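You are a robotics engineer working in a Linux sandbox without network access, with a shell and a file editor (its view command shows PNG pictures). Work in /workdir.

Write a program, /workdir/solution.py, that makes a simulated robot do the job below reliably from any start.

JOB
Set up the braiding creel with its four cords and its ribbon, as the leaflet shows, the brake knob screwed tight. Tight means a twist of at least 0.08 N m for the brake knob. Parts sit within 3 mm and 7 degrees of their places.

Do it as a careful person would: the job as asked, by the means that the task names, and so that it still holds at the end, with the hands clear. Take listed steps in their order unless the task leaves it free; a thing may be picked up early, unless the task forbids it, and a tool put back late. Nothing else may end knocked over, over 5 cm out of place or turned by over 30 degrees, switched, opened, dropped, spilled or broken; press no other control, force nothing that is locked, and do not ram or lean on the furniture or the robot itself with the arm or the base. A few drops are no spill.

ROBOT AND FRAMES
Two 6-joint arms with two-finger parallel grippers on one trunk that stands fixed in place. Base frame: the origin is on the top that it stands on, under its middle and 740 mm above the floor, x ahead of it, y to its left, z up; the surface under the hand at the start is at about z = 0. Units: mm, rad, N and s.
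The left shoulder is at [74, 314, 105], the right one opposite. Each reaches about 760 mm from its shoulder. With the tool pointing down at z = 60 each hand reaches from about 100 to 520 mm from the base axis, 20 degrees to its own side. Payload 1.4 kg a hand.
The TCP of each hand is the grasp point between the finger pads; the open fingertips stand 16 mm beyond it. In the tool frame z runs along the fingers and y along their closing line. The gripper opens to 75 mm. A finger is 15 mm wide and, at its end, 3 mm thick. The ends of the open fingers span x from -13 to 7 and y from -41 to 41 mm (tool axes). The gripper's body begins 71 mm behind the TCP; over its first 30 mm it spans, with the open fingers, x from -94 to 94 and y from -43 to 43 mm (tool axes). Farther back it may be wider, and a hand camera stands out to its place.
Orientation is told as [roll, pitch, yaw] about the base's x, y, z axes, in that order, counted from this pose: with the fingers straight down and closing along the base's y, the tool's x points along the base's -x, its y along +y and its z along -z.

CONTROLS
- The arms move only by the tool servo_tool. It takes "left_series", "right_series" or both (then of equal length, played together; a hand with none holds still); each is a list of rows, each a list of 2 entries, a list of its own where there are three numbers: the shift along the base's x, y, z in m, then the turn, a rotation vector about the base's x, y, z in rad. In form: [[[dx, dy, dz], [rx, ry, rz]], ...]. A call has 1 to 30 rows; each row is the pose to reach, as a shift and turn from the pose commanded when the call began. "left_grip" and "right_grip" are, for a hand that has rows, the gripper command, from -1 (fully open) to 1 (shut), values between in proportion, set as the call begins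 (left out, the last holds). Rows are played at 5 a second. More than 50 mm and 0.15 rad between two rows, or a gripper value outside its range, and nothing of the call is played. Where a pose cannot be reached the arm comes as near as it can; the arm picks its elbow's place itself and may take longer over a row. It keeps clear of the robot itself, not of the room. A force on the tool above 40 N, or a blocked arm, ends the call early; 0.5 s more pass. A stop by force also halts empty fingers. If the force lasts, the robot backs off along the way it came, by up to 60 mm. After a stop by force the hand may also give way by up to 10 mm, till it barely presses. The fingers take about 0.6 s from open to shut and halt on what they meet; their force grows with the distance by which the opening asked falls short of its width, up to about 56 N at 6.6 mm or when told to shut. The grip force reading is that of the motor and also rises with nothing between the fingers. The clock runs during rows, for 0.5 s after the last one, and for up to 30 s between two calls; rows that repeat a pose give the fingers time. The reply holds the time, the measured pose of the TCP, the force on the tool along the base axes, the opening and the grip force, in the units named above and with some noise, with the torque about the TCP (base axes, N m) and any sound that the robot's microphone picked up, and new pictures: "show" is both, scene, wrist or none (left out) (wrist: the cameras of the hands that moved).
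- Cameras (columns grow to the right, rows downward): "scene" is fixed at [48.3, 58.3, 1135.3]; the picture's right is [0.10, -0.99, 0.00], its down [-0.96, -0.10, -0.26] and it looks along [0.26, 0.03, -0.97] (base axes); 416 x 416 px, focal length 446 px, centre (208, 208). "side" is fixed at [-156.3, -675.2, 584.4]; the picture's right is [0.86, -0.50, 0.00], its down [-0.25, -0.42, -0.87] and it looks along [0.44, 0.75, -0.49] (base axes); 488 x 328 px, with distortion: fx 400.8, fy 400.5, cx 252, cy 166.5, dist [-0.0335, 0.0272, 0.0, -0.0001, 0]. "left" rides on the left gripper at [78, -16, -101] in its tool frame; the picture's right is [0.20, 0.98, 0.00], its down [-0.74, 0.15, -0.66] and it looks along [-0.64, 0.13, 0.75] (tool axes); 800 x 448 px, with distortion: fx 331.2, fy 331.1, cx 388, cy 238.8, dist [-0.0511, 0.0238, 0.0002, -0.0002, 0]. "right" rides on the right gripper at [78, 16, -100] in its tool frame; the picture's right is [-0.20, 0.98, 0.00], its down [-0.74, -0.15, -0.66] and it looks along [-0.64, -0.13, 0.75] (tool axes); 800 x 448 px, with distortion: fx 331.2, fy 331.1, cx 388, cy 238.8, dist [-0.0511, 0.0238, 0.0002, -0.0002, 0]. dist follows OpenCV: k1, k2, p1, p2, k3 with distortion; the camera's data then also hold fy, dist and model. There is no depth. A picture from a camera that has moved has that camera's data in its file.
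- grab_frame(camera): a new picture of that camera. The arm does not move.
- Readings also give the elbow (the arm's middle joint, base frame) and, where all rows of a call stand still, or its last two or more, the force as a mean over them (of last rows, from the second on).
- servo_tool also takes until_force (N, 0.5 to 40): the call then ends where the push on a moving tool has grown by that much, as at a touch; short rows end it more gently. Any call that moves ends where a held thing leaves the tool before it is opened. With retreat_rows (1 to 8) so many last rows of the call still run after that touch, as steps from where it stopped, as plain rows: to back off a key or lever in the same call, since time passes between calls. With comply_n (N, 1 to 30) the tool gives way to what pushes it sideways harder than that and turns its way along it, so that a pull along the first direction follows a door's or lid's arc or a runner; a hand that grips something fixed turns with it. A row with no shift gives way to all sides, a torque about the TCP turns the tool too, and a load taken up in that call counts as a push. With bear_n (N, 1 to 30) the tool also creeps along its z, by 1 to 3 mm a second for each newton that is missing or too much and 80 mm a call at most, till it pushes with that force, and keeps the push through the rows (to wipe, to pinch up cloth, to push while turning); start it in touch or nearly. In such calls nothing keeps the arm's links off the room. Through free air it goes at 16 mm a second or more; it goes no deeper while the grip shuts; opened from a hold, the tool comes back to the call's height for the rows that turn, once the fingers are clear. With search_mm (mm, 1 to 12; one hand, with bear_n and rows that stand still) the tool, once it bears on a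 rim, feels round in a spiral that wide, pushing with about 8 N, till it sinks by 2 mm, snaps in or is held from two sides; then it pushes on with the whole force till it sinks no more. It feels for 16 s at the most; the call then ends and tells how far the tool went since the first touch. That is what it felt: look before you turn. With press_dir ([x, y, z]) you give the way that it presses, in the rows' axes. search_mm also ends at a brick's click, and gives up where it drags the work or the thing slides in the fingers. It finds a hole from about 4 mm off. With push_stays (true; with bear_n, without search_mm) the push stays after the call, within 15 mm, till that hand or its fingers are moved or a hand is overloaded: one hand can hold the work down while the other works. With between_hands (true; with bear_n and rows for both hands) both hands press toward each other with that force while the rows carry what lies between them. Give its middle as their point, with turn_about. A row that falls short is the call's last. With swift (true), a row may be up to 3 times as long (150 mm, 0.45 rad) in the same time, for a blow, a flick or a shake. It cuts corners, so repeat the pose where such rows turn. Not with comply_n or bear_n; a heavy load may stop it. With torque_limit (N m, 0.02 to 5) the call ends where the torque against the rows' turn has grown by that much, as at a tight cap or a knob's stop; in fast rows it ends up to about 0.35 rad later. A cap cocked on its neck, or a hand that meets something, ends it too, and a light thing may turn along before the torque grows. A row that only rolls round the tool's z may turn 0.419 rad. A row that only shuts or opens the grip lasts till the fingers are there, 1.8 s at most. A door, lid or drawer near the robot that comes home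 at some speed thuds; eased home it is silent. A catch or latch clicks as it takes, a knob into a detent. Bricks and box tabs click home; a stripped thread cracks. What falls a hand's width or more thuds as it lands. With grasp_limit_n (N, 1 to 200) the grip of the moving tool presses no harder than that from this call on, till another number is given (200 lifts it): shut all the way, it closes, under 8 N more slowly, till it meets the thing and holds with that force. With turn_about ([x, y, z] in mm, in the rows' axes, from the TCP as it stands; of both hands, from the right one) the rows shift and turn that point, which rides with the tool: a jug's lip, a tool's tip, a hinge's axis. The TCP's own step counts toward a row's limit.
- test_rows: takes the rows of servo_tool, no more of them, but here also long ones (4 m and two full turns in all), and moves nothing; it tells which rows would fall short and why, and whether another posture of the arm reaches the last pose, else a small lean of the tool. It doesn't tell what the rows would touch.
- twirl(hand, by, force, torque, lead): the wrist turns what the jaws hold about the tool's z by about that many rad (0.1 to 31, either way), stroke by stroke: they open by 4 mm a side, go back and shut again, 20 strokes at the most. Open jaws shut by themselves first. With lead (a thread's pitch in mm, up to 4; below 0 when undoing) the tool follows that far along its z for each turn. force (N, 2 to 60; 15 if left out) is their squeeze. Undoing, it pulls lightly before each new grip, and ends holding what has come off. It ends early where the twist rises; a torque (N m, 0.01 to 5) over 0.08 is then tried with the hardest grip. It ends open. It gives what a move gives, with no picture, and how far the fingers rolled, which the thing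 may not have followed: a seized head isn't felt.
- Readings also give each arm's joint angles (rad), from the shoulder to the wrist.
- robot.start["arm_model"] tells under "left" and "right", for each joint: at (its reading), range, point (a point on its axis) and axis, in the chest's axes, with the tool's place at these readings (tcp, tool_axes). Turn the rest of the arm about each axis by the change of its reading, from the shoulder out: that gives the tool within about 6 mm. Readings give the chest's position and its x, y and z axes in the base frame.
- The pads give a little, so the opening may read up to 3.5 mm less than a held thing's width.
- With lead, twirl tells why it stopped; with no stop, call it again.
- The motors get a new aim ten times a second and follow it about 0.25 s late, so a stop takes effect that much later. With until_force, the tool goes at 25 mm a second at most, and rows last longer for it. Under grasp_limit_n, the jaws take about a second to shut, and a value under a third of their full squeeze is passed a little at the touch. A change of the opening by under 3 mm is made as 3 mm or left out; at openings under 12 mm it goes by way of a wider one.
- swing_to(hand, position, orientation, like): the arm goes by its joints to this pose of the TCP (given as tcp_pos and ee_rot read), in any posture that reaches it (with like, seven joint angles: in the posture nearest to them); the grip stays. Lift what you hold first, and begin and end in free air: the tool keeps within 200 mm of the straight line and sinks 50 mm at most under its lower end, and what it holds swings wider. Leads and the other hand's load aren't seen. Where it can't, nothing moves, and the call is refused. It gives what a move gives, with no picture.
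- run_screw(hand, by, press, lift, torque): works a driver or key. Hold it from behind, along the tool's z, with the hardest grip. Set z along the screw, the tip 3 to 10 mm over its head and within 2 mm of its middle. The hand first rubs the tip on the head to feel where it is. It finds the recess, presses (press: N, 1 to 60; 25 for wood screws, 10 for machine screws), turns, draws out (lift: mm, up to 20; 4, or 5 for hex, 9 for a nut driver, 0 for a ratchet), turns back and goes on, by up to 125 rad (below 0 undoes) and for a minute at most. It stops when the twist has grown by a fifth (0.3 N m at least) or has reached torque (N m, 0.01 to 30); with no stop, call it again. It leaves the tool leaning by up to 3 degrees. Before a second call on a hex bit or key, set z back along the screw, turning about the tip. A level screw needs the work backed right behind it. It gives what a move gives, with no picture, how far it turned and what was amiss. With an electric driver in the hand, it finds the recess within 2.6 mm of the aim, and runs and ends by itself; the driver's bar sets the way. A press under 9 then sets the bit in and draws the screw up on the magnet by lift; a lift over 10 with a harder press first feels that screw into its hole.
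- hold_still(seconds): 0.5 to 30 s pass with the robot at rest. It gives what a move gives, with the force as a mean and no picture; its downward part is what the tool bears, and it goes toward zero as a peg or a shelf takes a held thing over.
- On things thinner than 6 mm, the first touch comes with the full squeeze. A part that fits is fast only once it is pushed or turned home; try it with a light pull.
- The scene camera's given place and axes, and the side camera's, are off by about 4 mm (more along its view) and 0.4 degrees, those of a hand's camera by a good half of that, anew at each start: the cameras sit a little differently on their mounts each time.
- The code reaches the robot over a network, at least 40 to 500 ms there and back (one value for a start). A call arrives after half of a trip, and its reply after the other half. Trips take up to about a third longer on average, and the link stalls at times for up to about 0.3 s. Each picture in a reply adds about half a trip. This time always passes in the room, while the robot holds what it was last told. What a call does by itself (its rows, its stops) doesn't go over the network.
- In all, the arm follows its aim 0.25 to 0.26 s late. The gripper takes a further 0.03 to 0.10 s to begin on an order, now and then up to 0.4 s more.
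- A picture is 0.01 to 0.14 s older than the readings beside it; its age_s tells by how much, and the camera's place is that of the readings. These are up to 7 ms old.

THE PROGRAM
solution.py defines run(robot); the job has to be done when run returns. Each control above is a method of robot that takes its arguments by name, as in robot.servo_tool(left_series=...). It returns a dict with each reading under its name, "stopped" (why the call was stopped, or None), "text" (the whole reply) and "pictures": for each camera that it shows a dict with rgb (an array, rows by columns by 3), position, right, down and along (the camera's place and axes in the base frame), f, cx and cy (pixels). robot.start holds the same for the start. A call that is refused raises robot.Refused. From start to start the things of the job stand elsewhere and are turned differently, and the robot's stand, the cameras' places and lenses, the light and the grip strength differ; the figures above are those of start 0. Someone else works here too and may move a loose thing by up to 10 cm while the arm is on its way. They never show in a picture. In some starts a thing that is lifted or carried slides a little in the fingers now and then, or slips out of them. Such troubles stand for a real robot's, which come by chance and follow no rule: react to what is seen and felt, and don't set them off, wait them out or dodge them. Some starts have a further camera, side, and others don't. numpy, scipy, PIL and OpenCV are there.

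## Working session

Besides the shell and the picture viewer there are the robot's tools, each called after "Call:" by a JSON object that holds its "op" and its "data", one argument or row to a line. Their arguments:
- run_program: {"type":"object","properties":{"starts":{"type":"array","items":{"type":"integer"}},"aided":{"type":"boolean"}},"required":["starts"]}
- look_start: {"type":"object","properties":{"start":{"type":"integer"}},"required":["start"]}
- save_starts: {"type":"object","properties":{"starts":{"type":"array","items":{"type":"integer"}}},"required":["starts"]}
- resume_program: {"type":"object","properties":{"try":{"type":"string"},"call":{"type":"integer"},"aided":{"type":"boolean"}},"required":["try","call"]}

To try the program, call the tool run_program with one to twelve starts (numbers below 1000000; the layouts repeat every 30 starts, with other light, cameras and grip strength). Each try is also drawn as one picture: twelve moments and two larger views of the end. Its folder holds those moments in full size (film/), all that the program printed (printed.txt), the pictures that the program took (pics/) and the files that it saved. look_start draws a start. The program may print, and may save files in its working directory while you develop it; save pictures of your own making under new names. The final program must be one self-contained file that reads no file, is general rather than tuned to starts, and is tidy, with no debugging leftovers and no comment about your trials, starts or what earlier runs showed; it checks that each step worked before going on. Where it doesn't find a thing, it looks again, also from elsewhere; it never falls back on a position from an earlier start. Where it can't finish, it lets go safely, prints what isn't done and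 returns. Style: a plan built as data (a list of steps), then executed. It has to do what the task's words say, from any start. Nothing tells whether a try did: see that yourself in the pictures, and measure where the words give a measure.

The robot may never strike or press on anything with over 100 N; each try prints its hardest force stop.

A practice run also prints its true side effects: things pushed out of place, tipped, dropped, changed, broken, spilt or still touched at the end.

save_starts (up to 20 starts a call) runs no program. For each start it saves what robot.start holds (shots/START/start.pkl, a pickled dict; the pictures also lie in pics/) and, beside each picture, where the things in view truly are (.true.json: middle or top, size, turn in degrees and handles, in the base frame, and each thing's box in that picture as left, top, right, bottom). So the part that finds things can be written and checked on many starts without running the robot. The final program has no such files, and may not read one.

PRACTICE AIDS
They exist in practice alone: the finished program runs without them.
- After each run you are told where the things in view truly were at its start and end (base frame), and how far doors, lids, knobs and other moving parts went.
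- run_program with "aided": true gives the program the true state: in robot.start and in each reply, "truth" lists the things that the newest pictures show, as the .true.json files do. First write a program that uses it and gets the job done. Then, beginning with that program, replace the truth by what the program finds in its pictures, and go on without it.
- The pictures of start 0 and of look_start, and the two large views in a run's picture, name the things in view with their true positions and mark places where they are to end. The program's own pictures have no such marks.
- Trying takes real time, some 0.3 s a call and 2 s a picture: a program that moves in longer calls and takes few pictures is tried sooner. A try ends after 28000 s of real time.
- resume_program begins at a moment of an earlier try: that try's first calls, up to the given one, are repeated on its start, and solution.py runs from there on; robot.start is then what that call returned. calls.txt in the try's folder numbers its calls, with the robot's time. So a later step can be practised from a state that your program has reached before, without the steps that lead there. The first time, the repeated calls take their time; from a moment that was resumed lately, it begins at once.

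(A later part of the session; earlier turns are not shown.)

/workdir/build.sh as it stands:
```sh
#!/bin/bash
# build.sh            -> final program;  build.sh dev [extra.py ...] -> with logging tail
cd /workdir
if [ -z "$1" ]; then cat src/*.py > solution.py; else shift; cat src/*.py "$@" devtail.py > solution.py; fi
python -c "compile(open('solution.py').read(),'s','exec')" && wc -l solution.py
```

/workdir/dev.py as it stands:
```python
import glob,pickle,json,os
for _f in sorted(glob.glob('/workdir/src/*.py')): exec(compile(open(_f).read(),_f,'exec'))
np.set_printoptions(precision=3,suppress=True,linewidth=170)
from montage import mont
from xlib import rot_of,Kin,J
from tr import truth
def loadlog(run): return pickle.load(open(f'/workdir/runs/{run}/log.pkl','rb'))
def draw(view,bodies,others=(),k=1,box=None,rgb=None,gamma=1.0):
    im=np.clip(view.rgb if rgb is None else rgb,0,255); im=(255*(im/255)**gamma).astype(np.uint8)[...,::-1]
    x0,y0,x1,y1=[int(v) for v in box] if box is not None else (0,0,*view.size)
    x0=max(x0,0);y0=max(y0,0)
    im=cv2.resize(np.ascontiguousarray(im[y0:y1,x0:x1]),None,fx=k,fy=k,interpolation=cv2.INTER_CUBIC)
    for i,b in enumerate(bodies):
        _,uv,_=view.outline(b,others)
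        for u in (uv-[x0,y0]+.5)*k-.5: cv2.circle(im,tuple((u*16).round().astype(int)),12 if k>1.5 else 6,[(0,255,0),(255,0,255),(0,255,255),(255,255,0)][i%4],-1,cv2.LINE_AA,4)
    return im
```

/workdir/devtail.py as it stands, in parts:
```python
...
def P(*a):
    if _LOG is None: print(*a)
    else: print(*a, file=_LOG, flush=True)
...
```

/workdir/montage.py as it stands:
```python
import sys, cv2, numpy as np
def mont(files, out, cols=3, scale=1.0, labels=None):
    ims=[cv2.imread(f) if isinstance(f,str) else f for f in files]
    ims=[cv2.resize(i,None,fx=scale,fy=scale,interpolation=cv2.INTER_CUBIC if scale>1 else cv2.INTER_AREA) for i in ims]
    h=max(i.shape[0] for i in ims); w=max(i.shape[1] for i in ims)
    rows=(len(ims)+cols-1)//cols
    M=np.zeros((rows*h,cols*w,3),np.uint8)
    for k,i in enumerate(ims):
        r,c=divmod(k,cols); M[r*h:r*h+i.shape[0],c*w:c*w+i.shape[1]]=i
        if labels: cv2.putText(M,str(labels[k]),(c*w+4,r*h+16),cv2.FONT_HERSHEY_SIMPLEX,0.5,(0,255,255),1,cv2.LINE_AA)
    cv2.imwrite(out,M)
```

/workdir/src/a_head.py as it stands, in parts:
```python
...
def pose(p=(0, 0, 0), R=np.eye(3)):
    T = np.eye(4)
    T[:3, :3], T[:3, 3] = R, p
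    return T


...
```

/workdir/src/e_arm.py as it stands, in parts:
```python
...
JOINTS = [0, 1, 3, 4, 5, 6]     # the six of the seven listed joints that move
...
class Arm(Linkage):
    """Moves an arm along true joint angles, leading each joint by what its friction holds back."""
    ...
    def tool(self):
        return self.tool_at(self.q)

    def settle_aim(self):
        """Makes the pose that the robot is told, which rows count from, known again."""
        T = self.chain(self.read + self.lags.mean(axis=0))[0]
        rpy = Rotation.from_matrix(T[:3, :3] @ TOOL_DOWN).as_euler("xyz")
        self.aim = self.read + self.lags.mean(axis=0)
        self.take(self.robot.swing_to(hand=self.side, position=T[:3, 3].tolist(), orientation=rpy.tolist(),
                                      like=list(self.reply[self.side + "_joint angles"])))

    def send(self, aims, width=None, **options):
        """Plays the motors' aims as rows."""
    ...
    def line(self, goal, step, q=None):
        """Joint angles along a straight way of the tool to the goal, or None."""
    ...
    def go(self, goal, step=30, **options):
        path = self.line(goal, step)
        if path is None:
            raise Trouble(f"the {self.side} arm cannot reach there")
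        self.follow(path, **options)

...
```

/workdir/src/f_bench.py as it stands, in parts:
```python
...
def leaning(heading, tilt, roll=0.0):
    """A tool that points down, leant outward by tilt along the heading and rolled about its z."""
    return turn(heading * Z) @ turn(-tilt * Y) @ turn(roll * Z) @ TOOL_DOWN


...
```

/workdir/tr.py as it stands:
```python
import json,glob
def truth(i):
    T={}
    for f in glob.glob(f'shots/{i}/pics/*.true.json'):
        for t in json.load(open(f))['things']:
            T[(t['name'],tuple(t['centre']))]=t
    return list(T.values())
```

```bash
cd /workdir; cat $(ls -d runs/*|tail -1)/dev.txt
```

```text
[337.172 161.797   0.   ]
   miss view [ 1.2  1.3 -5.5 10.8 20.2 -4.5] [[-6, -16, -13, -14, -14, -8], [8, 12, 17, 14, 12, 14]]
left view #4 doubt 30.2 [ -5.   -1.   -1.2 -16.    3.8  24.9] [[0.9, 268.0], [0.79, 262.0]]
   miss view [ 0.9 -2.3 -0.9 -1.4  7.6 -5.5] [[-6, -16, -8, -15, -10, -7], [7, 6, 17, 14, 12, 14]]
left view #6 doubt 4.9 [-0.4 -0.2 -0.7 10.2 -0.3  0.1] [[0.94, 157.0], [0.78, 264.0]]
   miss view [-3.8 -0.8 -1.2  3.9  3.5  4.3] [[-7, -16, -14, -14, -10, -7], [7, 12, 17, 14, 8, 12]]
left view #8 doubt 3.9 [  1.4   1.7   0.6 -10.8  -5.9  -7.2] [[0.87, 225.0], [0.89, 18.0]]
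   miss spot [-1.8 -2.7  0.1  1.5 -2.1 -1.8] [[-7, -16, -20, -14, -11, -10], [3, 16, 17, 18, 8, 12]]
left spot #10 doubt 3.1 [ 0.6 -0.7  1.5  1.   1.8 -0.9] [[0.91, 162.0], [0.86, 132.0]]
   miss again [-1.3 -1.3  0.2  2.9  0.9 -1. ] [[-10, -16, -20, -15, -13, -12], [3, 16, 17, 18, 8, 12]]
left again #12 doubt 1.9 [ 0.1 -0.9 -0.2  0.3  0.5 -2.1] [[0.9, 161.0], [0.85, 133.0]]
   miss small [-0.4  0.4 -0.1 -1.   3.9 -0.4] [[-9, -16, -18, -15, -11, -11], [3, 16, 17, 15, 8, 12]]
   miss small [ 1.3 -1.2 -0.7 -1.1  4.  -1.5] [[-9, -22, -18, -19, -11, -11], [3, 16, 23, 15, 10, 12]]
   miss small [ 0.6  0.7 -4.6  1.7  5.9 -1.9] [[-8, -25, -18, -13, -11, -9], [3, 16, 17, 15, 11, 12]]
   miss small [ 0.9  0.6  1.4  0.6 -1.3  6.1] [[-8, -27, -13, -13, -11, -9], [4, 16, 17, 12, 9, 10]]
left small #17 doubt 1.9 [ 0.4  0.4 -0.6  2.3  2.  -1.2] [[0.91, 163.0], [0.86, 131.0]]
   miss down [-1.3  0.7 -0.7 -1.9  2.5  3.1] [[-8, -24, -13, -12, -10, -10], [5, 16, 12, 12, 9, 10]]
left down #19 doubt 1.2 [ 0.4  0.5 -0.  -1.2 -1.1 -1.6] [[0.9, 165.0], [0.87, 171.0]]
   miss up [-0.8  1.  -0.4 -3.4 -2.1  0.2] [[-8, -24, -19, -12, -10, -10], [6, 21, 12, 17, 11, 10]]
   miss spot [-1.4  0.4  3.3 -6.1 -9.3  4.9] [[-8, -18, -19, -12, -10, -10], [7, 21, 13, 14, 11, 8]]
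left spot #22 doubt 2.0 [ 0.2 -1.5 -0.2  3.6 -5.9  5.1] [[0.85, 217.0], [0.91, 394.0]]
   miss again [ 0.9 -0.7 -2.2  5.8  7.9 -1.3] [[-9, -18, -19, -11, -11, -11], [7, 15, 13, 14, 11, 8]]
left again #24 doubt 1.0 [-0.2 -0.4 -0.3 -0.2  1.   2. ] [[0.86, 215.0], [0.91, 395.0]]
   miss small [-0.3 -0.1  1.1 -1.4 -5.5 -0.9] [[-9, -15, -19, -11, -12, -11], [7, 15, 13, 14, 11, 8]]
   miss small [ 2.1  0.2 -2.2  1.3  9.2  1. ] [[-6, -15, -16, -10, -10, -8], [7, 9, 13, 14, 11, 8]]
   miss small [ 0.6  0.9  0.9  0.  -0.8 -2.9] [[-6, -15, -16, -10, -10, -8], [9, 9, 15, 13, 13, 12]]
   miss small [ 0.2 -0.1 -0.8  0.4  2.3  0.3] [[-5, -17, -16, -10, -10, -8], [9, 9, 15, 13, 13, 12]]
left small #29 doubt 1.0 [-0.1 -0.1 -0.1  1.3 -1.4  0.5] [[0.85, 214.0], [0.9, 394.0]]
   miss down [-1.2  0.2  0.  -1.6  2.2 -0.4] [[-5, -15, -16, -11, -9, -8], [9, 9, 13, 13, 13, 12]]
left down #31 doubt 1.0 [ 0.2  0.1  0.4 -0.1  0.7  0.1] [[0.82, 207.0], [0.87, 399.0]]
   miss up [ 0.1  0.1 -0.3 -3.6  0.1 -1.4] [[-5, -15, -18, -11, -9, -8], [11, 10, 13, 15, 15, 14]]
   miss spot [-0.3  0.   0.4 -2.  -0.8  4.1] [[-5, -15, -18, -11, -9, -8], [11, 11, 13, 15, 14, 11]]
left spot #34 doubt 1.4 [-0.3 -0.4 -0.6  1.6 -1.6 -1.5] [[0.94, 271.0], [0.87, 411.0]]
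   miss again [-0.6 -0.1 -0.1  2.8  2.8  1.4] [[-7, -15, -17, -11, -10, -10], [11, 10, 13, 13, 14, 11]]
left again #36 doubt 0.8 [-0.1 -0.1 -0.2  0.5 -1.2  1. ] [[0.93, 270.0], [0.85, 410.0]]
   miss small [-1.5 -0.5 -1.3  1.8  3.  -3.4] [[-7, -14, -17, -10, -10, -10], [9, 10, 9, 13, 14, 11]]
   miss small [-0.9 -0.4 -0.6  1.8  3.2 -1.9] [[-8, -14, -18, -10, -10, -10], [9, 10, 9, 12, 14, 11]]
   miss small [-0.7  0.7  0.5  0.6  0.7  0.1] [[-8, -14, -18, -12, -10, -10], [9, 11, 9, 12, 14, 11]]
   miss small [ 0.1  0.3  0.8 -0.7 -1.4  1.4] [[-7, -14, -17, -12, -10, -10], [9, 12, 9, 11, 14, 11]]
left small #41 doubt 0.9 [-0.1 -0.1 -0.   0.9 -0.6  0.3] [[0.93, 269.0], [0.84, 407.0]]
   miss down [-0.1  0.2  0.4  1.   1.4 -0.4] [[-7, -15, -17, -14, -10, -10], [9, 12, 11, 11, 14, 11]]
left down #43 doubt 1.0 [ 0.4 -0.1 -0.1  0.9 -0.2  0.4] [[0.93, 262.0], [0.84, 453.0]]
   miss up [ 0.4  0.1 -1.3 -0.4 -2.3  0.8] [[-7, -15, -22, -14, -11, -10], [9, 13, 11, 16, 14, 11]]
   miss park [-2.1  0.5  3.   5.2 -4.   2.2] [[-5, -9, -18, -14, -13, -9], [9, 13, 11, 12, 14, 11]]
[ -7.8  -6.1   6.7   3.3 -11.3  19.6   0.   10.5   0.6   4.3   2.    0.1  -2.8  -0.8  -0.4  -0.3  -1.3  -0.2  -0.7   2.1  -1.5   0.1 -13.5   0.9  -0.7  -0.8   1.5  -0.6   1.6  -0.    0.   -0.   -0.
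   0.3  -0.2   0.1]
   miss view [-0.1 -0.5 -0.5 -1.7 -0.7 -2.8] [[-6, -15, -11, -14, -14, -14], [6, 18, 17, 15, 12, 13]]
right view #49 doubt 30.5 [ -1.7   2.1  -0.4 -12.1  20.3 -10.4] [[0.94, 187.0], [0.73, 232.0]]
   miss view [-0.8  1.2 -3.7 -5.7  9.7  3.6] [[-6, -15, -14, -13, -12, -14], [5, 14, 17, 15, 12, 13]]
right view #51 doubt 5.3 [  0.1  -0.9  -0.8 -10.4  -3.2  -0.6] [[0.91, 204.0], [0.79, 327.0]]
   miss view [-0.9 -0.1 -1.7  0.7  3.3 -0.5] [[-5, -15, -20, -11, -12, -14], [5, 15, 17, 15, 12, 13]]
right view #53 doubt 3.9 [ 2.1  2.9  0.4  9.3 -3.2 -1.7] [[0.97, 107.0], [0.0, 0.0]]
   miss spot [-1.3  1.3 -0.9  1.6 -3.7  6.5] [[-5, -15, -26, -11, -12, -12], [2, 18, 17, 21, 12, 13]]
right spot #55 doubt 4.3 [ 2.4 -0.2  0.3 -0.7 -3.7  1.5] [[0.88, 239.0], [0.78, 484.0]]
   miss again [ -1.   -3.2  -3.9 -12.6  10.5  -3.7] [[-4, -16, -26, -11, -12, -12], [2, 18, 12, 17, 12, 12]]
right again #57 doubt 2.1 [-1.2  0.5 -0.5 -4.6 -0.5  6.7] [[0.87, 218.0], [0.82, 521.0]]
   miss small [-0.1  0.5 -4.8 -9.7  5.5  2.5] [[-4, -22, -26, -12, -12, -11], [2, 18, 13, 17, 12, 12]]
   miss small [-0.5  0.6 -4.6 -9.7  9.1  1.1] [[-5, -28, -26, -16, -11, -11], [2, 18, 17, 17, 12, 12]]
   miss small [ 0.3  0.3 -3.1 -6.6  2.9  4.1] [[-5, -33, -26, -17, -11, -9], [2, 18, 19, 17, 13, 12]]
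   miss small [-0.6 -0.4 -0.4  1.5  0.4  0.6] [[-5, -30, -26, -13, -11, -9], [2, 18, 14, 17, 13, 12]]
right small #62 doubt 1.1 [-0.3  0.5 -0.4 -0.7  0.3  1. ] [[0.89, 231.0], [0.84, 499.0]]
   miss down [-1.  -0.3 -0.5 -1.4  0.5  0.1] [[-5, -29, -26, -13, -11, -9], [2, 18, 11, 17, 12, 12]]
right down #64 doubt 1.0 [-0.   0.2  0.3  0.1  0.2  0.4] [[0.87, 191.0], [0.77, 542.0]]
   miss up [ 0.9  2.3  5.8 12.8 -8.5 -0. ] [[-6, -29, -20, -13, -11, -9], [2, 19, 11, 16, 12, 12]]
   miss spot [-0.4 -2.1  3.1  4.5 -7.9 -7.7] [[-3, -23, -20, -13, -11, -10], [2, 19, 9, 16, 12, 12]]
right spot #67 doubt 2.1 [ 0.1 -0.1  0.4  2.6 -1.8 -1.3] [[0.98, 151.0], [0.92, 51.0]]
   miss again [ 0.2 -1.9 -0.7  1.1  2.  -0.6] [[-3, -23, -21, -13, -11, -8], [6, 19, 9, 16, 15, 12]]
right again #69 doubt 1.4 [ 0.1 -0.5  0.1  0.6 -1.3 -1.2] [[0.97, 152.0], [0.91, 51.0]]
   miss small [ 0.  -0.9 -1.4 -7.1  2.6 -2.1] [[-3, -23, -21, -13, -11, -8], [6, 17, 9, 16, 11, 12]]
   miss small [  1.   -0.1   2.1   4.3 -11.1  -5.6] [[-3, -19, -21, -8, -13, -8], [6, 17, 7, 16, 11, 10]]
   miss small [-0.8  1.5 -1.5  4.6  3.9 -1.4] [[-4, -19, -24, -8, -11, -12], [6, 16, 7, 18, 11, 10]]
   miss small [-1.4  0.3 -1.  -3.1  5.6  6.7] [[-6, -19, -24, -8, -11, -9], [6, 16, 7, 15, 11, 10]]
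right small #74 doubt 1.3 [-0.4  0.1 -0.5  0.4  1.   2. ] [[0.98, 152.0], [0.92, 53.0]]
   miss down [ 0.1 -0.3  1.1 -1.2  0.8  1.1] [[-5, -19, -24, -12, -11, -9], [6, 16, 10, 15, 11, 11]]
right down #76 doubt 1.3 [ 0.3  0.3  0.5  1.9 -1.2  0.1] [[0.98, 156.0], [0.93, 48.0]]
   miss up [  0.6   0.4   3.2   6.  -11.4  -0.7] [[-5, -14, -24, -12, -11, -9], [6, 16, 10, 18, 12, 10]]
   miss park [-0.8  1.1  2.4 -7.7 -7.9 -3.2] [[-9, -8, -21, -12, -13, -14], [6, 16, 10, 15, 12, 10]]
[  1.7  -3.7  11.6  21.2   4.3  11.5   0.   10.7  -1.   -2.2   1.8   0.3  -2.4  -0.8  -0.1  -0.2  -1.5  -0.8   5.    1.3  -0.6   0.6 -14.    2.5  -0.2   0.4   0.9   0.7   0.5   0.    0.    0.    0.
   0.2  -0.1  -0. ]
cpu 4 s, 78 calls
```

```bash
cd /workdir; cat > e2.py <<'E'

def main(robot):
    arm=Arm(robot,'left'); out=[]
    def at(p,tilt,roll=0):
        p=np.array(p,float); return pose(p,leaning(np.arctan2(*(p[:2]-arm.pivots[0,:2])[::-1]),tilt,roll))
    arm.go(at(arm.tool[:3,3]+50*Z,.35),free=False); arm.settle_aim()
    for p,t in (((470,150,170),.4),((300,200,170),.1)):
        arm.go(at(p,t)); c=arm.aim.copy(); rec=[]
        seq=list(np.arange(0,41,2.5))+list(np.arange(40,-41,-2.5))+[-40]*3+list(np.arange(-40,41,10))+list(np.arange(40,-41,-10))+[40,-40,40,0,0,0]
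        for s in seq:
            arm.send([c+s/1e3*np.array([.5,1,1,1,1,1])]*2); rec.append((arm.aim.copy(),arm.read.copy(),arm.reply['left_contact_force'],arm.reply['left_moment']))
        out.append(rec)
    pickle.dump(out,open('stair.pkl','wb'))
E
./build.sh dev e2.py
```

```text
769 solution.py
```

Call:
{"op": "run_program", "data": {
  "starts": [12]
}}

```text
start 12: the program ran to its end; ended at 194 s after 158 calls; force stops 0; side effects: none; picture: runs/011_start12/film.png
truly, at the start (base frame, mm): creel base middle [340.0, 160.0, 61.0], turned 0.0 degrees; creel spindle middle [496.0, 407.0, 51.0], turned -20.0 degrees; cord bobbin middle [417.0, 502.0, 34.0], turned -98.0 degrees; creel spindle middle [313.0, 64.0, 51.0], turned 83.0 degrees; cord bobbin middle [243.0, 463.0, 34.0], turned -55.0 degrees; creel spindle middle [478.0, 520.0, 51.0], turned 20.0 degrees; cord bobbin middle [321.0, 418.0, 34.0], turned 8.0 degrees; creel spindle middle [483.0, 295.0, 51.0], turned -27.0 degrees; cord bobbin middle [265.0, 302.0, 34.0], turned -93.0 degrees; ribbon bobbin middle [344.0, -177.0, 18.0], turned -126.0 degrees; brake disc middle [242.0, -256.0, 15.0], turned -71.0 degrees; guide comb middle [410.0, -175.0, 36.0], turned -90.0 degrees; brake knob middle [322.0, -252.0, 20.0], turned -89.0 degrees; napkin middle [275.0, 663.0, 19.0], its own corners [[280.0, 776.0, 1.0], [317.0, 684.0, 1.0], [235.0, 569.0, 1.0], [190.0, 722.0, 1.0]], 33% lying open; blue work board middle [340.0, 100.0, 13.0], turned -90.0 degrees
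truly, at the end (base frame, mm): creel base middle [340.0, 160.0, 61.0], turned 0.0 degrees; creel spindle middle [496.0, 407.0, 51.0], turned -20.0 degrees; cord bobbin middle [417.0, 502.0, 34.0], turned -98.0 degrees; creel spindle middle [313.0, 64.0, 51.0], turned 83.0 degrees; cord bobbin middle [243.0, 463.0, 34.0], turned -55.0 degrees; creel spindle middle [478.0, 520.0, 51.0], turned 20.0 degrees; cord bobbin middle [321.0, 418.0, 34.0], turned 8.0 degrees; creel spindle middle [483.0, 295.0, 51.0], turned -27.0 degrees; cord bobbin middle [265.0, 302.0, 34.0], turned -93.0 degrees; ribbon bobbin middle [344.0, -177.0, 18.0], turned -126.0 degrees; brake disc middle [242.0, -256.0, 15.0], turned -71.0 degrees; guide comb middle [410.0, -175.0, 36.0], turned -90.0 degrees; brake knob middle [322.0, -252.0, 20.0], turned -89.0 degrees; blue work board middle [340.0, 100.0, 13.0], turned -90.0 degrees; leaflet middle [617.0, 106.0, 133.0], turned -91.0 degrees; purple work board middle [500.0, 165.0, -182.0], turned -90.0 degrees
```

```bash
cd /workdir; cat > plot.py <<'E'
import numpy as np,cv2
def plot(series,w=420,h=320,title='',lines=True,lim=None):
    im=np.full((h,w,3),255,np.uint8); A=np.vstack([np.array(s,float) for s in series]); lo,hi=(A.min(0),A.max(0)) if lim is None else map(np.array,lim); d=(hi-lo)+1e-9
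    f=lambda p:(int(40+(p[0]-lo[0])/d[0]*(w-50)),int(h-20-(p[1]-lo[1])/d[1]*(h-40)))
    for ax in (0,1):
        st=10**np.floor(np.log10(d[ax])); st=st/5 if d[ax]/st<2 else st/2 if d[ax]/st<4 else st
        for t in np.arange(np.ceil(lo[ax]/st)*st,hi[ax]+1e-9,st):
            a,b=(f((t,lo[1])),f((t,hi[1]))) if ax==0 else (f((lo[0],t)),f((hi[0],t)))
            cv2.line(im,a,b,(225,225,225)); cv2.putText(im,'%g'%round(t,4),(a[0]-10,h-5) if ax==0 else (2,a[1]+4),0,.35,(0,0,0),1,cv2.LINE_AA)
    for k,s in enumerate(series):
        col=[(200,0,0),(0,0,220),(0,150,0),(200,0,200),(0,160,200),(0,0,0)][k%6]; P=[f(p) for p in s]
        for a,b in zip(P,P[1:]):
            if lines: cv2.line(im,a,b,col,1,cv2.LINE_AA)
        for a in P: cv2.circle(im,a,2,col,-1,cv2.LINE_AA)
    cv2.putText(im,title,(45,14),0,.45,(0,0,0),1,cv2.LINE_AA); return im
E
python - <<'E'
import pickle,glob,numpy as np
from plot import plot; from montage import mont
out=pickle.load(open(sorted(glob.glob('runs/*'))[-1]+'/stair.pkl','rb')); ims=[]
for rec in out:
    A=np.array([r[0] for r in rec]);R=np.array([r[1] for r in rec]); R=(R-A[0])*1e3;A=(A-A[0])*1e3
    for j in range(6):
        S=np.c_[A[:,j],R[:,j]]; ims.append(plot([S[:53],S[52:71],S[70:]],title='j%d'%(j+1)))
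mont(ims,'v/a.png',4)
E
```

```text
(no output)
```

View /workdir/v/a.png

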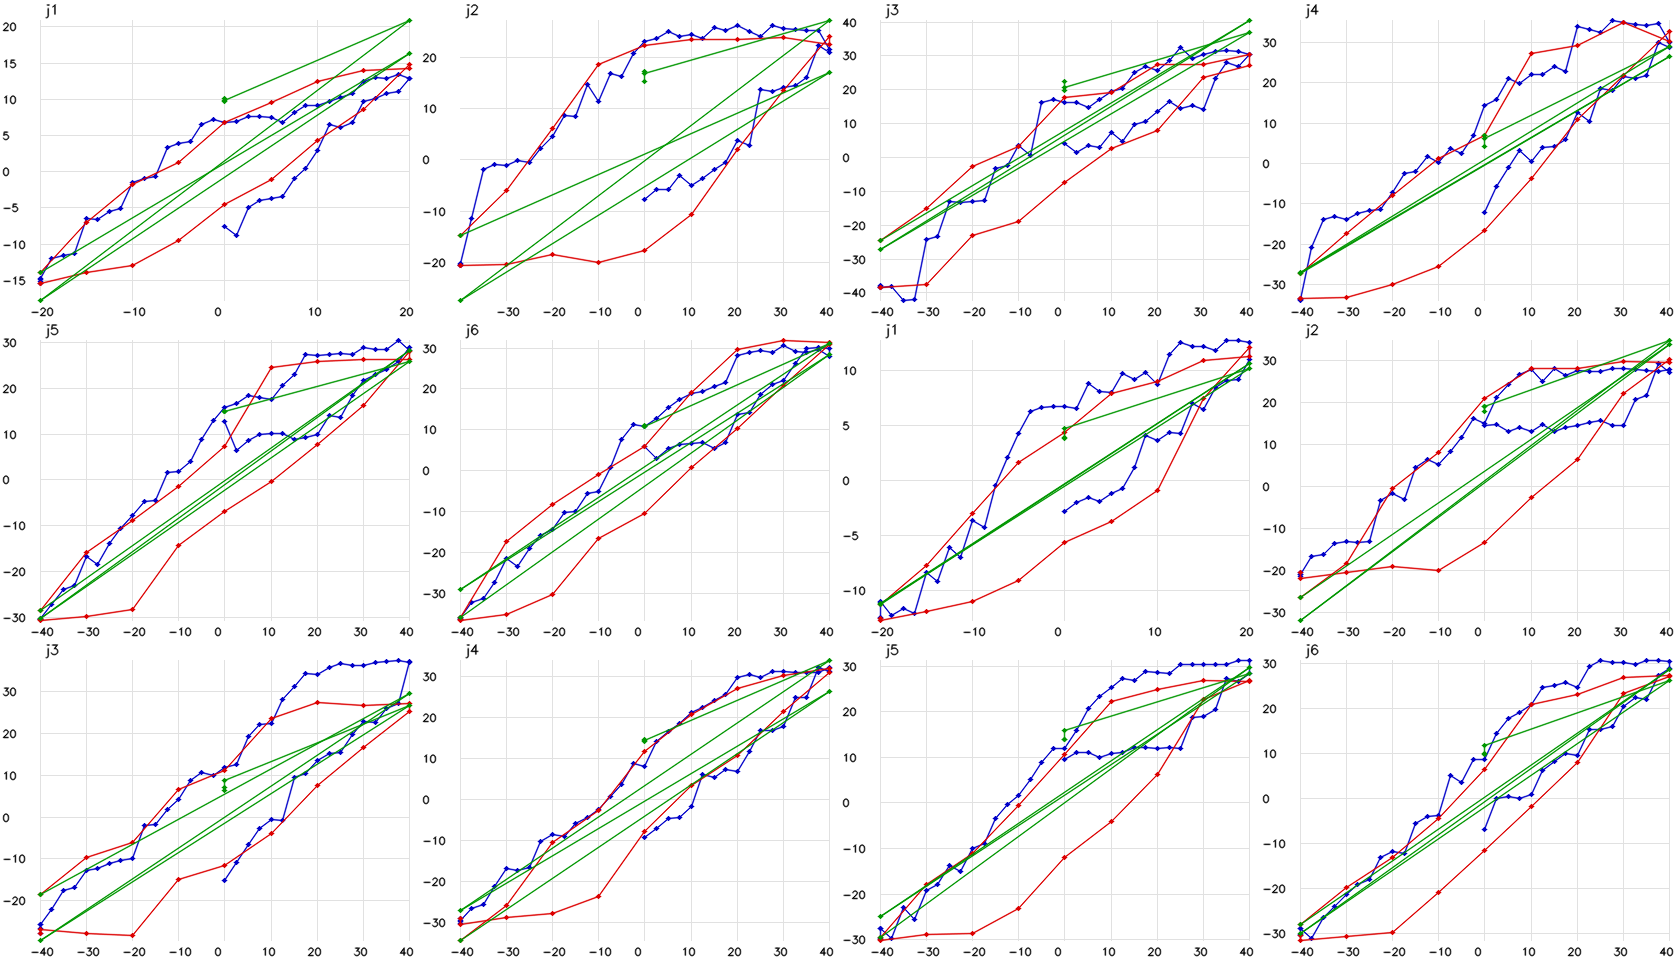

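```bash
cd /workdir; python - <<'E'
from dev import *
L=loadlog('010_start12')
prev=None
for i,(n,kw,r) in enumerate(L[:46]):
    cur=np.r_[r['left_tcp_pos'],np.array(r['left_ee_rot'])*1e3]
    if kw.get('show'): print(i,(cur-prev).round(1),r['time'])
    prev=cur
L=loadlog('011_start12')
for i in list(range(4,12))+list(range(52,60))+list(range(76,82)):
    n,kw,r=L[i]; print(i,np.round(kw['left_series'][-1][0],4)*1e3,r['left_tcp_pos'],r['left_ee_rot'],r['left_joint angles'],r['left_contact_force'],r['time'])
E
```

```text
4 [-0.1  0.1  0.1  0.   0.   0. ] 9.6
6 [ 0.  -0.1  0.1  2.  -2.  -2. ] 13.3
8 [ 0.4  0.2 -0.2 -2.   2.   4. ] 17.9
10 [-0.5  0.2  0.   0.   2.   0. ] 22.3
12 [ 0.3  0.  -0.4 -2.  -1.  -2. ] 24.6
17 [-0.4  0.1  0.1  0.   2.   0. ] 30.5
19 [ 0.2 -0.2  0.1  0.   0.   0. ] 33.6
22 [-0.1  0.  -0.1  0.   0.  -1. ] 38.7
24 [ 0.3 -0.2  0.   0.  -2.  -1. ] 41.1
29 [0.  0.  0.1 0.  0.  0. ] 46.9
31 [ 0.2 -0.1  0.   0.  -2.  -1. ] 49.9
34 [-0.6  0.4  0.   1.   1.   1. ] 54.0
36 [0.1 0.  0.1 0.  0.  0. ] 56.4
41 [-0.1  0.2 -0.1  0.   2.  -1. ] 62.2
43 [ 0.1 -0.1  0.   0.  -2.   0. ] 65.4
4 [0. 0. 0.] [471.3, 150.4, 167.1] [0.002, -0.393, -0.358] [0.349, 0.487, 0.0, 1.054, 1.21, 1.567, -0.009] [-1.0, -0.1, -1.2] 10.2
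5 [-0.9  0.1 -1.9] [470.2, 150.4, 166.7] [-0.003, -0.387, -0.36] [0.347, 0.487, 0.0, 1.054, 1.213, 1.564, -0.01] [-2.0, 1.1, -1.6] 11.4
6 [-0.9  0.1 -1.9] [468.3, 149.6, 165.8] [-0.002, -0.38, -0.361] [0.351, 0.489, 0.0, 1.052, 1.22, 1.566, -0.009] [-1.2, 1.3, -1.4] 12.5
7 [-0.9  0.1 -1.9] [467.6, 149.6, 164.7] [-0.001, -0.374, -0.361] [0.353, 0.49, 0.0, 1.052, 1.223, 1.566, -0.009] [-1.3, 1.3, -1.3] 13.7
8 [-0.9  0.1 -1.8] [467.3, 149.6, 164.3] [-0.001, -0.374, -0.361] [0.353, 0.49, 0.0, 1.056, 1.223, 1.566, -0.009] [0.7, -0.3, 0.9] 14.9
9 [-0.9  0.1 -1.8] [467.0, 149.6, 164.4] [-0.001, -0.372, -0.361] [0.353, 0.49, 0.0, 1.056, 1.223, 1.566, -0.009] [-0.7, 0.0, -0.4] 16.0
10 [-1.   0.1 -1.8] [465.8, 148.7, 162.2] [-0.002, -0.365, -0.365] [0.356, 0.49, 0.0, 1.061, 1.223, 1.566, -0.007] [0.3, 0.7, 0.1] 17.2
11 [-1.   0.1 -1.8] [465.1, 148.3, 161.3] [-0.002, -0.361, -0.365] [0.358, 0.49, 0.0, 1.065, 1.223, 1.566, -0.007] [0.8, 1.4, 1.1] 18.4
52 [ 0.8 -0.   2. ] [478.5, 144.6, 181.9] [-0.019, -0.449, -0.396] [0.346, 0.483, 0.0, 1.011, 1.201, 1.531, -0.045] [0.0, -0.5, -0.2] 66.5
53 [ 0.8 -0.   2.1] [481.0, 144.6, 186.6] [-0.019, -0.471, -0.398] [0.342, 0.473, 0.0, 1.011, 1.189, 1.525, -0.051] [2.9, 0.3, 1.7] 67.7
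54 [0. 0. 0.] [481.0, 144.7, 186.6] [-0.019, -0.471, -0.398] [0.342, 0.473, 0.0, 1.011, 1.189, 1.525, -0.051] [0.9, -1.7, 1.9] 68.8
55 [0. 0. 0.] [481.0, 144.8, 186.6] [-0.019, -0.471, -0.398] [0.342, 0.473, 0.0, 1.011, 1.189, 1.525, -0.051] [1.7, -0.7, 1.1] 70.0
56 [0. 0. 0.] [481.0, 144.9, 186.7] [-0.019, -0.471, -0.398] [0.342, 0.473, 0.0, 1.011, 1.187, 1.525, -0.051] [2.5, -1.1, 1.0] 71.2
57 [0. 0. 0.] [481.0, 144.9, 186.7] [-0.019, -0.471, -0.398] [0.34, 0.473, 0.0, 1.012, 1.187, 1.525, -0.051] [1.6, -0.7, 0.7] 72.5
58 [-3.2  0.  -8.1] [480.7, 144.4, 186.4] [-0.019, -0.47, -0.398] [0.344, 0.473, 0.0, 1.012, 1.189, 1.527, -0.049] [0.7, -0.3, 0.9] 73.6
59 [-3.3  0.1 -8. ] [477.8, 145.0, 180.9] [-0.021, -0.45, -0.393] [0.344, 0.475, 0.0, 1.03, 1.189, 1.527, -0.044] [0.0, -0.2, -0.1] 74.8
76 [29.1 -2.7 60.4] [477.7, 146.9, 185.7] [-0.023, -0.46, -0.387] [0.34, 0.466, 0.0, 1.025, 1.194, 1.527, -0.044] [0.4, 0.0, -0.6] 95.3
77 [-29.1   2.7 -60.4] [454.1, 145.0, 141.8] [0.007, -0.284, -0.36] [0.379, 0.52, 0.0, 1.089, 1.248, 1.583, 0.017] [0.5, 0.2, 0.7] 96.7
78 [15.6 -2.1 28.8] [463.0, 145.6, 151.2] [0.002, -0.333, -0.37] [0.367, 0.508, 0.0, 1.075, 1.225, 1.571, -0.003] [-0.2, -0.9, -0.3] 98.0
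79 [0. 0. 0.] [463.0, 145.5, 151.3] [0.002, -0.333, -0.37] [0.367, 0.508, 0.0, 1.073, 1.225, 1.571, -0.003] [-0.1, 0.0, -0.2] 99.1
80 [0. 0. 0.] [463.1, 145.6, 151.5] [0.002, -0.335, -0.37] [0.367, 0.508, 0.0, 1.073, 1.225, 1.571, -0.003] [-0.3, -1.1, -0.7] 100.3
81 [-176.6   52.5    5.8] [298.2, 198.6, 170.1] [-0.004, -0.098, -0.392] [0.4, 0.042, 0.0, 1.59, 1.412, 1.567, 0.007] [0.5, 0.4, 0.7] 102.5
```

```bash
cd /workdir; python - <<'E'
from dev import *
from plot import plot
L=loadlog('011_start12'); out=pickle.load(open('runs/011_start12/stair.pkl','rb'))
A=np.array([r[0] for r in out[0]]);R=np.array([r[1] for r in out[0]]); Q=np.array([np.array(L[4+i][2]['left_joint angles'])[JOINTS] for i in range(len(A))])
print(((R-Q)*1e3).std(0),((R-Q)*1e3).mean(0))
for i in range(20,54): print(i,((A[i]-A[0])*1e3).round(1)[1],((Q[i]-A[0])*1e3).round(0).astype(int),((A[i]-Q[i])*1e3).round(0).astype(int),L[4+i][2]['left_tcp_pos'],L[4+i][2]['left_contact_force'])
p=loadlog('010_start12')[4][2]['pictures']['left']; print(p)
E
```

```text
[0.674 1.103 1.541 1.375 0.997 0.87 ] [-0.076 -0.406  0.755 -0.248 -0.04   0.282]
20 32.5 [13 25 30 35 30 30] [ 3  7  2 -2  2  3] [455.2, 148.7, 143.9] [-0.6, 0.6, 0.3]
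21 30.0 [13 25 30 35 28 30] [ 2  5  0 -5  2  0] [455.3, 148.9, 144.0] [-1.5, 0.7, 0.3]
22 27.5 [11 25 30 35 28 30] [ 3  2 -3 -7 -1 -2] [455.6, 149.4, 144.1] [-0.5, 0.9, 0.1]
23 25.0 [10 25 30 35 28 28] [  2   0  -5 -10  -3  -3] [455.7, 149.6, 144.2] [-1.3, -0.1, 0.0]
24 22.5 [10 25 27 35 28 28] [  1  -3  -5 -12  -6  -5] [456.3, 149.6, 144.8] [-1.0, 0.1, -1.1]
25 20.0 [10 25 27 33 26 28] [  0  -5  -7 -13  -6  -8] [456.8, 149.7, 145.1] [-0.5, 0.3, 0.3]
26 17.5 [10 25 27 24 26 21] [ -1  -8 -10  -6  -9  -3] [459.2, 149.1, 145.5] [-0.1, 0.4, -0.4]
27 15.0 [ 8 25 25 24 23 21] [ -1 -10 -10  -9  -8  -6] [459.2, 148.8, 145.7] [-0.6, -0.3, -0.5]
28 12.5 [ 8 25 18 24 23 19] [ -2 -13  -6 -11 -11  -6] [460.5, 148.6, 148.0] [-0.7, 0.5, -1.2]
29 10.0 [ 8 25 16 24 17 19] [ -3 -15  -6 -14  -7  -9] [460.4, 147.8, 147.9] [-1.9, 0.4, -1.5]
30 7.5 [ 8 24 16 19 19 17] [ -4 -17  -9 -11 -12  -9] [461.3, 147.5, 148.8] [0.4, -0.8, -0.2]
31 5.0 [ 8 24 16 19 19 16] [ -6 -19 -11 -14 -14 -11] [461.5, 147.6, 149.0] [0.1, -0.3, -0.6]
32 2.5 [ 8 24 16 16 17 14] [ -7 -22 -14 -13 -15 -11] [462.4, 147.4, 149.3] [-0.5, 0.1, -0.8]
33 0.0 [ 6 24 14 14 16 12] [ -6 -24 -14 -14 -16 -12] [462.7, 147.3, 149.6] [-0.3, 0.3, -0.4]
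34 -2.5 [ 6 22 14  9 12 11] [ -7 -25 -17 -11 -15 -13] [463.9, 146.1, 150.6] [0.9, -0.1, -1.1]
35 -5.0 [ 6 18 13  5  9  7] [ -9 -23 -18 -10 -14 -12] [464.8, 145.5, 152.9] [0.5, -1.2, -0.3]
36 -7.5 [ 4 18 -1  5  5  0] [ -8 -26  -7 -12 -13  -7] [467.4, 145.1, 157.1] [0.9, -1.1, 0.0]
37 -10.0 [ 3 15 -1  3  2 -5] [ -8 -25  -9 -13 -12  -5] [467.4, 145.1, 158.7] [1.2, -1.2, -1.8]
38 -12.5 [ 3 15 -3  2  2 -5] [ -9 -28 -10 -14 -15  -7] [468.3, 145.0, 158.9] [-0.4, -0.9, -1.5]
39 -15.0 [ -1   8  -3  -2  -5 -10] [ -7 -23 -12 -13 -10  -5] [469.3, 145.6, 161.9] [-0.3, -0.9, -0.7]
40 -17.5 [ -1   8 -14  -4  -5 -10] [ -8 -26  -4 -13 -13  -7] [471.0, 145.1, 164.7] [0.6, -0.7, -0.3]
41 -20.0 [ -3   4 -14  -7  -9 -16] [ -7 -24  -6 -13 -11  -4] [471.8, 144.7, 166.7] [0.2, -0.3, 0.2]
42 -22.5 [ -4   3 -14 -12 -11 -16] [ -7 -26  -9 -10 -12  -6] [473.1, 145.5, 168.0] [1.6, -1.1, -0.9]
43 -25.0 [ -6  -1 -14 -12 -14 -19] [ -7 -24 -11 -13 -11  -6] [472.9, 145.3, 169.1] [0.3, 0.2, -1.3]
44 -27.5 [ -6   1 -24 -12 -18 -23] [ -8 -29  -4 -15 -10  -4] [474.7, 144.6, 172.1] [0.5, -0.4, -1.0]
45 -30.0 [ -8  -1 -24 -14 -18 -23] [ -7 -29  -6 -16 -12  -7] [475.1, 144.6, 172.8] [1.3, -1.2, 0.3]
46 -32.5 [-11  -1 -41 -14 -23 -28] [ -5 -32   8 -18 -10  -4] [478.1, 144.9, 178.0] [-0.4, 0.1, -0.5]
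47 -35.0 [-11  -3 -41 -14 -23 -30] [ -7 -32   6 -21 -12  -5] [478.3, 145.0, 178.5] [0.6, -0.4, -0.4]
48 -37.5 [-11 -10 -41 -19 -26 -31] [ -8 -28   3 -18 -12  -6] [478.5, 144.6, 181.9] [0.0, -0.5, -0.2]
49 -40.0 [-15 -20 -41 -31 -32 -37] [ -5 -20   1  -9  -8  -3] [481.0, 144.6, 186.6] [2.9, 0.3, 1.7]
50 -40.0 [-15 -20 -41 -31 -32 -37] [ -5 -20   1  -9  -8  -3] [481.0, 144.7, 186.6] [0.9, -1.7, 1.9]
51 -40.0 [-15 -20 -41 -31 -32 -37] [ -5 -20   1  -9  -8  -3] [481.0, 144.8, 186.6] [1.7, -0.7, 1.1]
52 -40.0 [-15 -20 -41 -33 -32 -37] [ -5 -20   1  -7  -8  -3] [481.0, 144.9, 186.7] [2.5, -1.1, 1.0]
53 -40.0 [-17 -20 -40 -33 -32 -37] [ -3 -20   0  -7  -8  -3] [481.0, 144.9, 186.7] [1.6, -0.7, 0.7]
{'position': array([187. , 258.4, 284.7]), 'right': array([ 0.025,  0.997, -0.079]), 'down': array([0.422, 0.061, 0.904]), 'along': array([ 0.906, -0.056, -0.419]), 'f': 331.2, 'cx': 388.0, 'cy': 238.8, 'fy': 331.1, 'dist': array([-0.051,  0.024,  0.   , -0.   ,  0.   ]), 'model': 'radial', 'age_s': 0.047}
```

```bash
cd /workdir; cat > e2.py <<'E'

def main(robot):
    arm=Arm(robot,'left'); out={}
    def at(p,tilt,roll=0):
        p=np.array(p,float); return pose(p,leaning(np.arctan2(*(p[:2]-arm.pivots[0,:2])[::-1]),tilt,roll))
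    arm.go(at(arm.tool[:3,3]+50*Z,.35),free=False); arm.settle_aim()
    arm.go(at((420,150,170),.3)); c=arm.aim.copy()
    def rec(k,aims):
        arm.send(aims); out.setdefault(k,[]).append((arm.aim.copy(),arm.read.copy(),np.array(arm.reply['left_joint angles'])[JOINTS],np.array(arm.reply['left_tcp_pos'])))
    for i in range(14): rec('tiny',[c+(i%2)*2e-4]*2)
    for i in range(14): rec('j6',[c+np.eye(6)[5]*i*.004]*2)
    for i in range(20): rec('j3',[c+np.eye(6)[2]*i*.003]*2)
    d=np.array([.5,1,1,1,1,1])
    for i in range(8):
        rec('x',[c-.05*d]); rec('fast',[c]*2)
    for i in range(8):
        rec('x',[c-.05*d]); rec('slow',[c-s*d for s in np.linspace(.04,0,8)]+[c])
    for i in range(8):
        rec('x',[c-.05*d]); rec('dither',[c+s*d*(-1)**k for k,s in enumerate(np.linspace(.03,0,12))]+[c])
    pickle.dump(out,open('stair.pkl','wb'))
E
./build.sh dev e2.py
```

```text
776 solution.py
```

Call:
{"op": "run_program", "data": {
  "starts": [12],
  "aided": true
}}

```text
start 12: the program ran to its end; ended at 161 s after 99 calls; force stops 0; side effects: none; picture: runs/012_start12/film.png
truly, at the start (base frame, mm): creel base middle [340.0, 160.0, 61.0], turned 0.0 degrees; creel spindle middle [496.0, 407.0, 51.0], turned -20.0 degrees; cord bobbin middle [417.0, 502.0, 34.0], turned -98.0 degrees; creel spindle middle [313.0, 64.0, 51.0], turned 83.0 degrees; cord bobbin middle [243.0, 463.0, 34.0], turned -55.0 degrees; creel spindle middle [478.0, 520.0, 51.0], turned 20.0 degrees; cord bobbin middle [321.0, 418.0, 34.0], turned 8.0 degrees; creel spindle middle [483.0, 295.0, 51.0], turned -27.0 degrees; cord bobbin middle [265.0, 302.0, 34.0], turned -93.0 degrees; ribbon bobbin middle [344.0, -177.0, 18.0], turned -126.0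 degrees; brake disc middle [242.0, -256.0, 15.0], turned -71.0 degrees; guide comb middle [410.0, -175.0, 36.0], turned -90.0 degrees; brake knob middle [322.0, -252.0, 20.0], turned -89.0 degrees; napkin middle [275.0, 663.0, 19.0], its own corners [[280.0, 776.0, 1.0], [317.0, 684.0, 1.0], [235.0, 569.0, 1.0], [190.0, 722.0, 1.0]], 33% lying open; blue work board middle [340.0, 100.0, 13.0], turned -90.0 degrees
truly, at the end (base frame, mm): creel base middle [340.0, 160.0, 61.0], turned 0.0 degrees; creel spindle middle [496.0, 407.0, 51.0], turned -20.0 degrees; cord bobbin middle [417.0, 502.0, 34.0], turned -98.0 degrees; creel spindle middle [313.0, 64.0, 51.0], turned 83.0 degrees; cord bobbin middle [243.0, 463.0, 34.0], turned -55.0 degrees; creel spindle middle [478.0, 520.0, 51.0], turned 20.0 degrees; cord bobbin middle [321.0, 418.0, 34.0], turned 8.0 degrees; creel spindle middle [483.0, 295.0, 51.0], turned -27.0 degrees; cord bobbin middle [265.0, 302.0, 34.0], turned -93.0 degrees; ribbon bobbin middle [344.0, -177.0, 18.0], turned -126.0 degrees; brake disc middle [242.0, -256.0, 15.0], turned -71.0 degrees; guide comb middle [410.0, -175.0, 36.0], turned -90.0 degrees; brake knob middle [322.0, -252.0, 20.0], turned -89.0 degrees; blue work board middle [340.0, 100.0, 13.0], turned -90.0 degrees; leaflet middle [617.0, 106.0, 133.0], turned -91.0 degrees; purple work board middle [500.0, 165.0, -182.0], turned -90.0 degrees
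```

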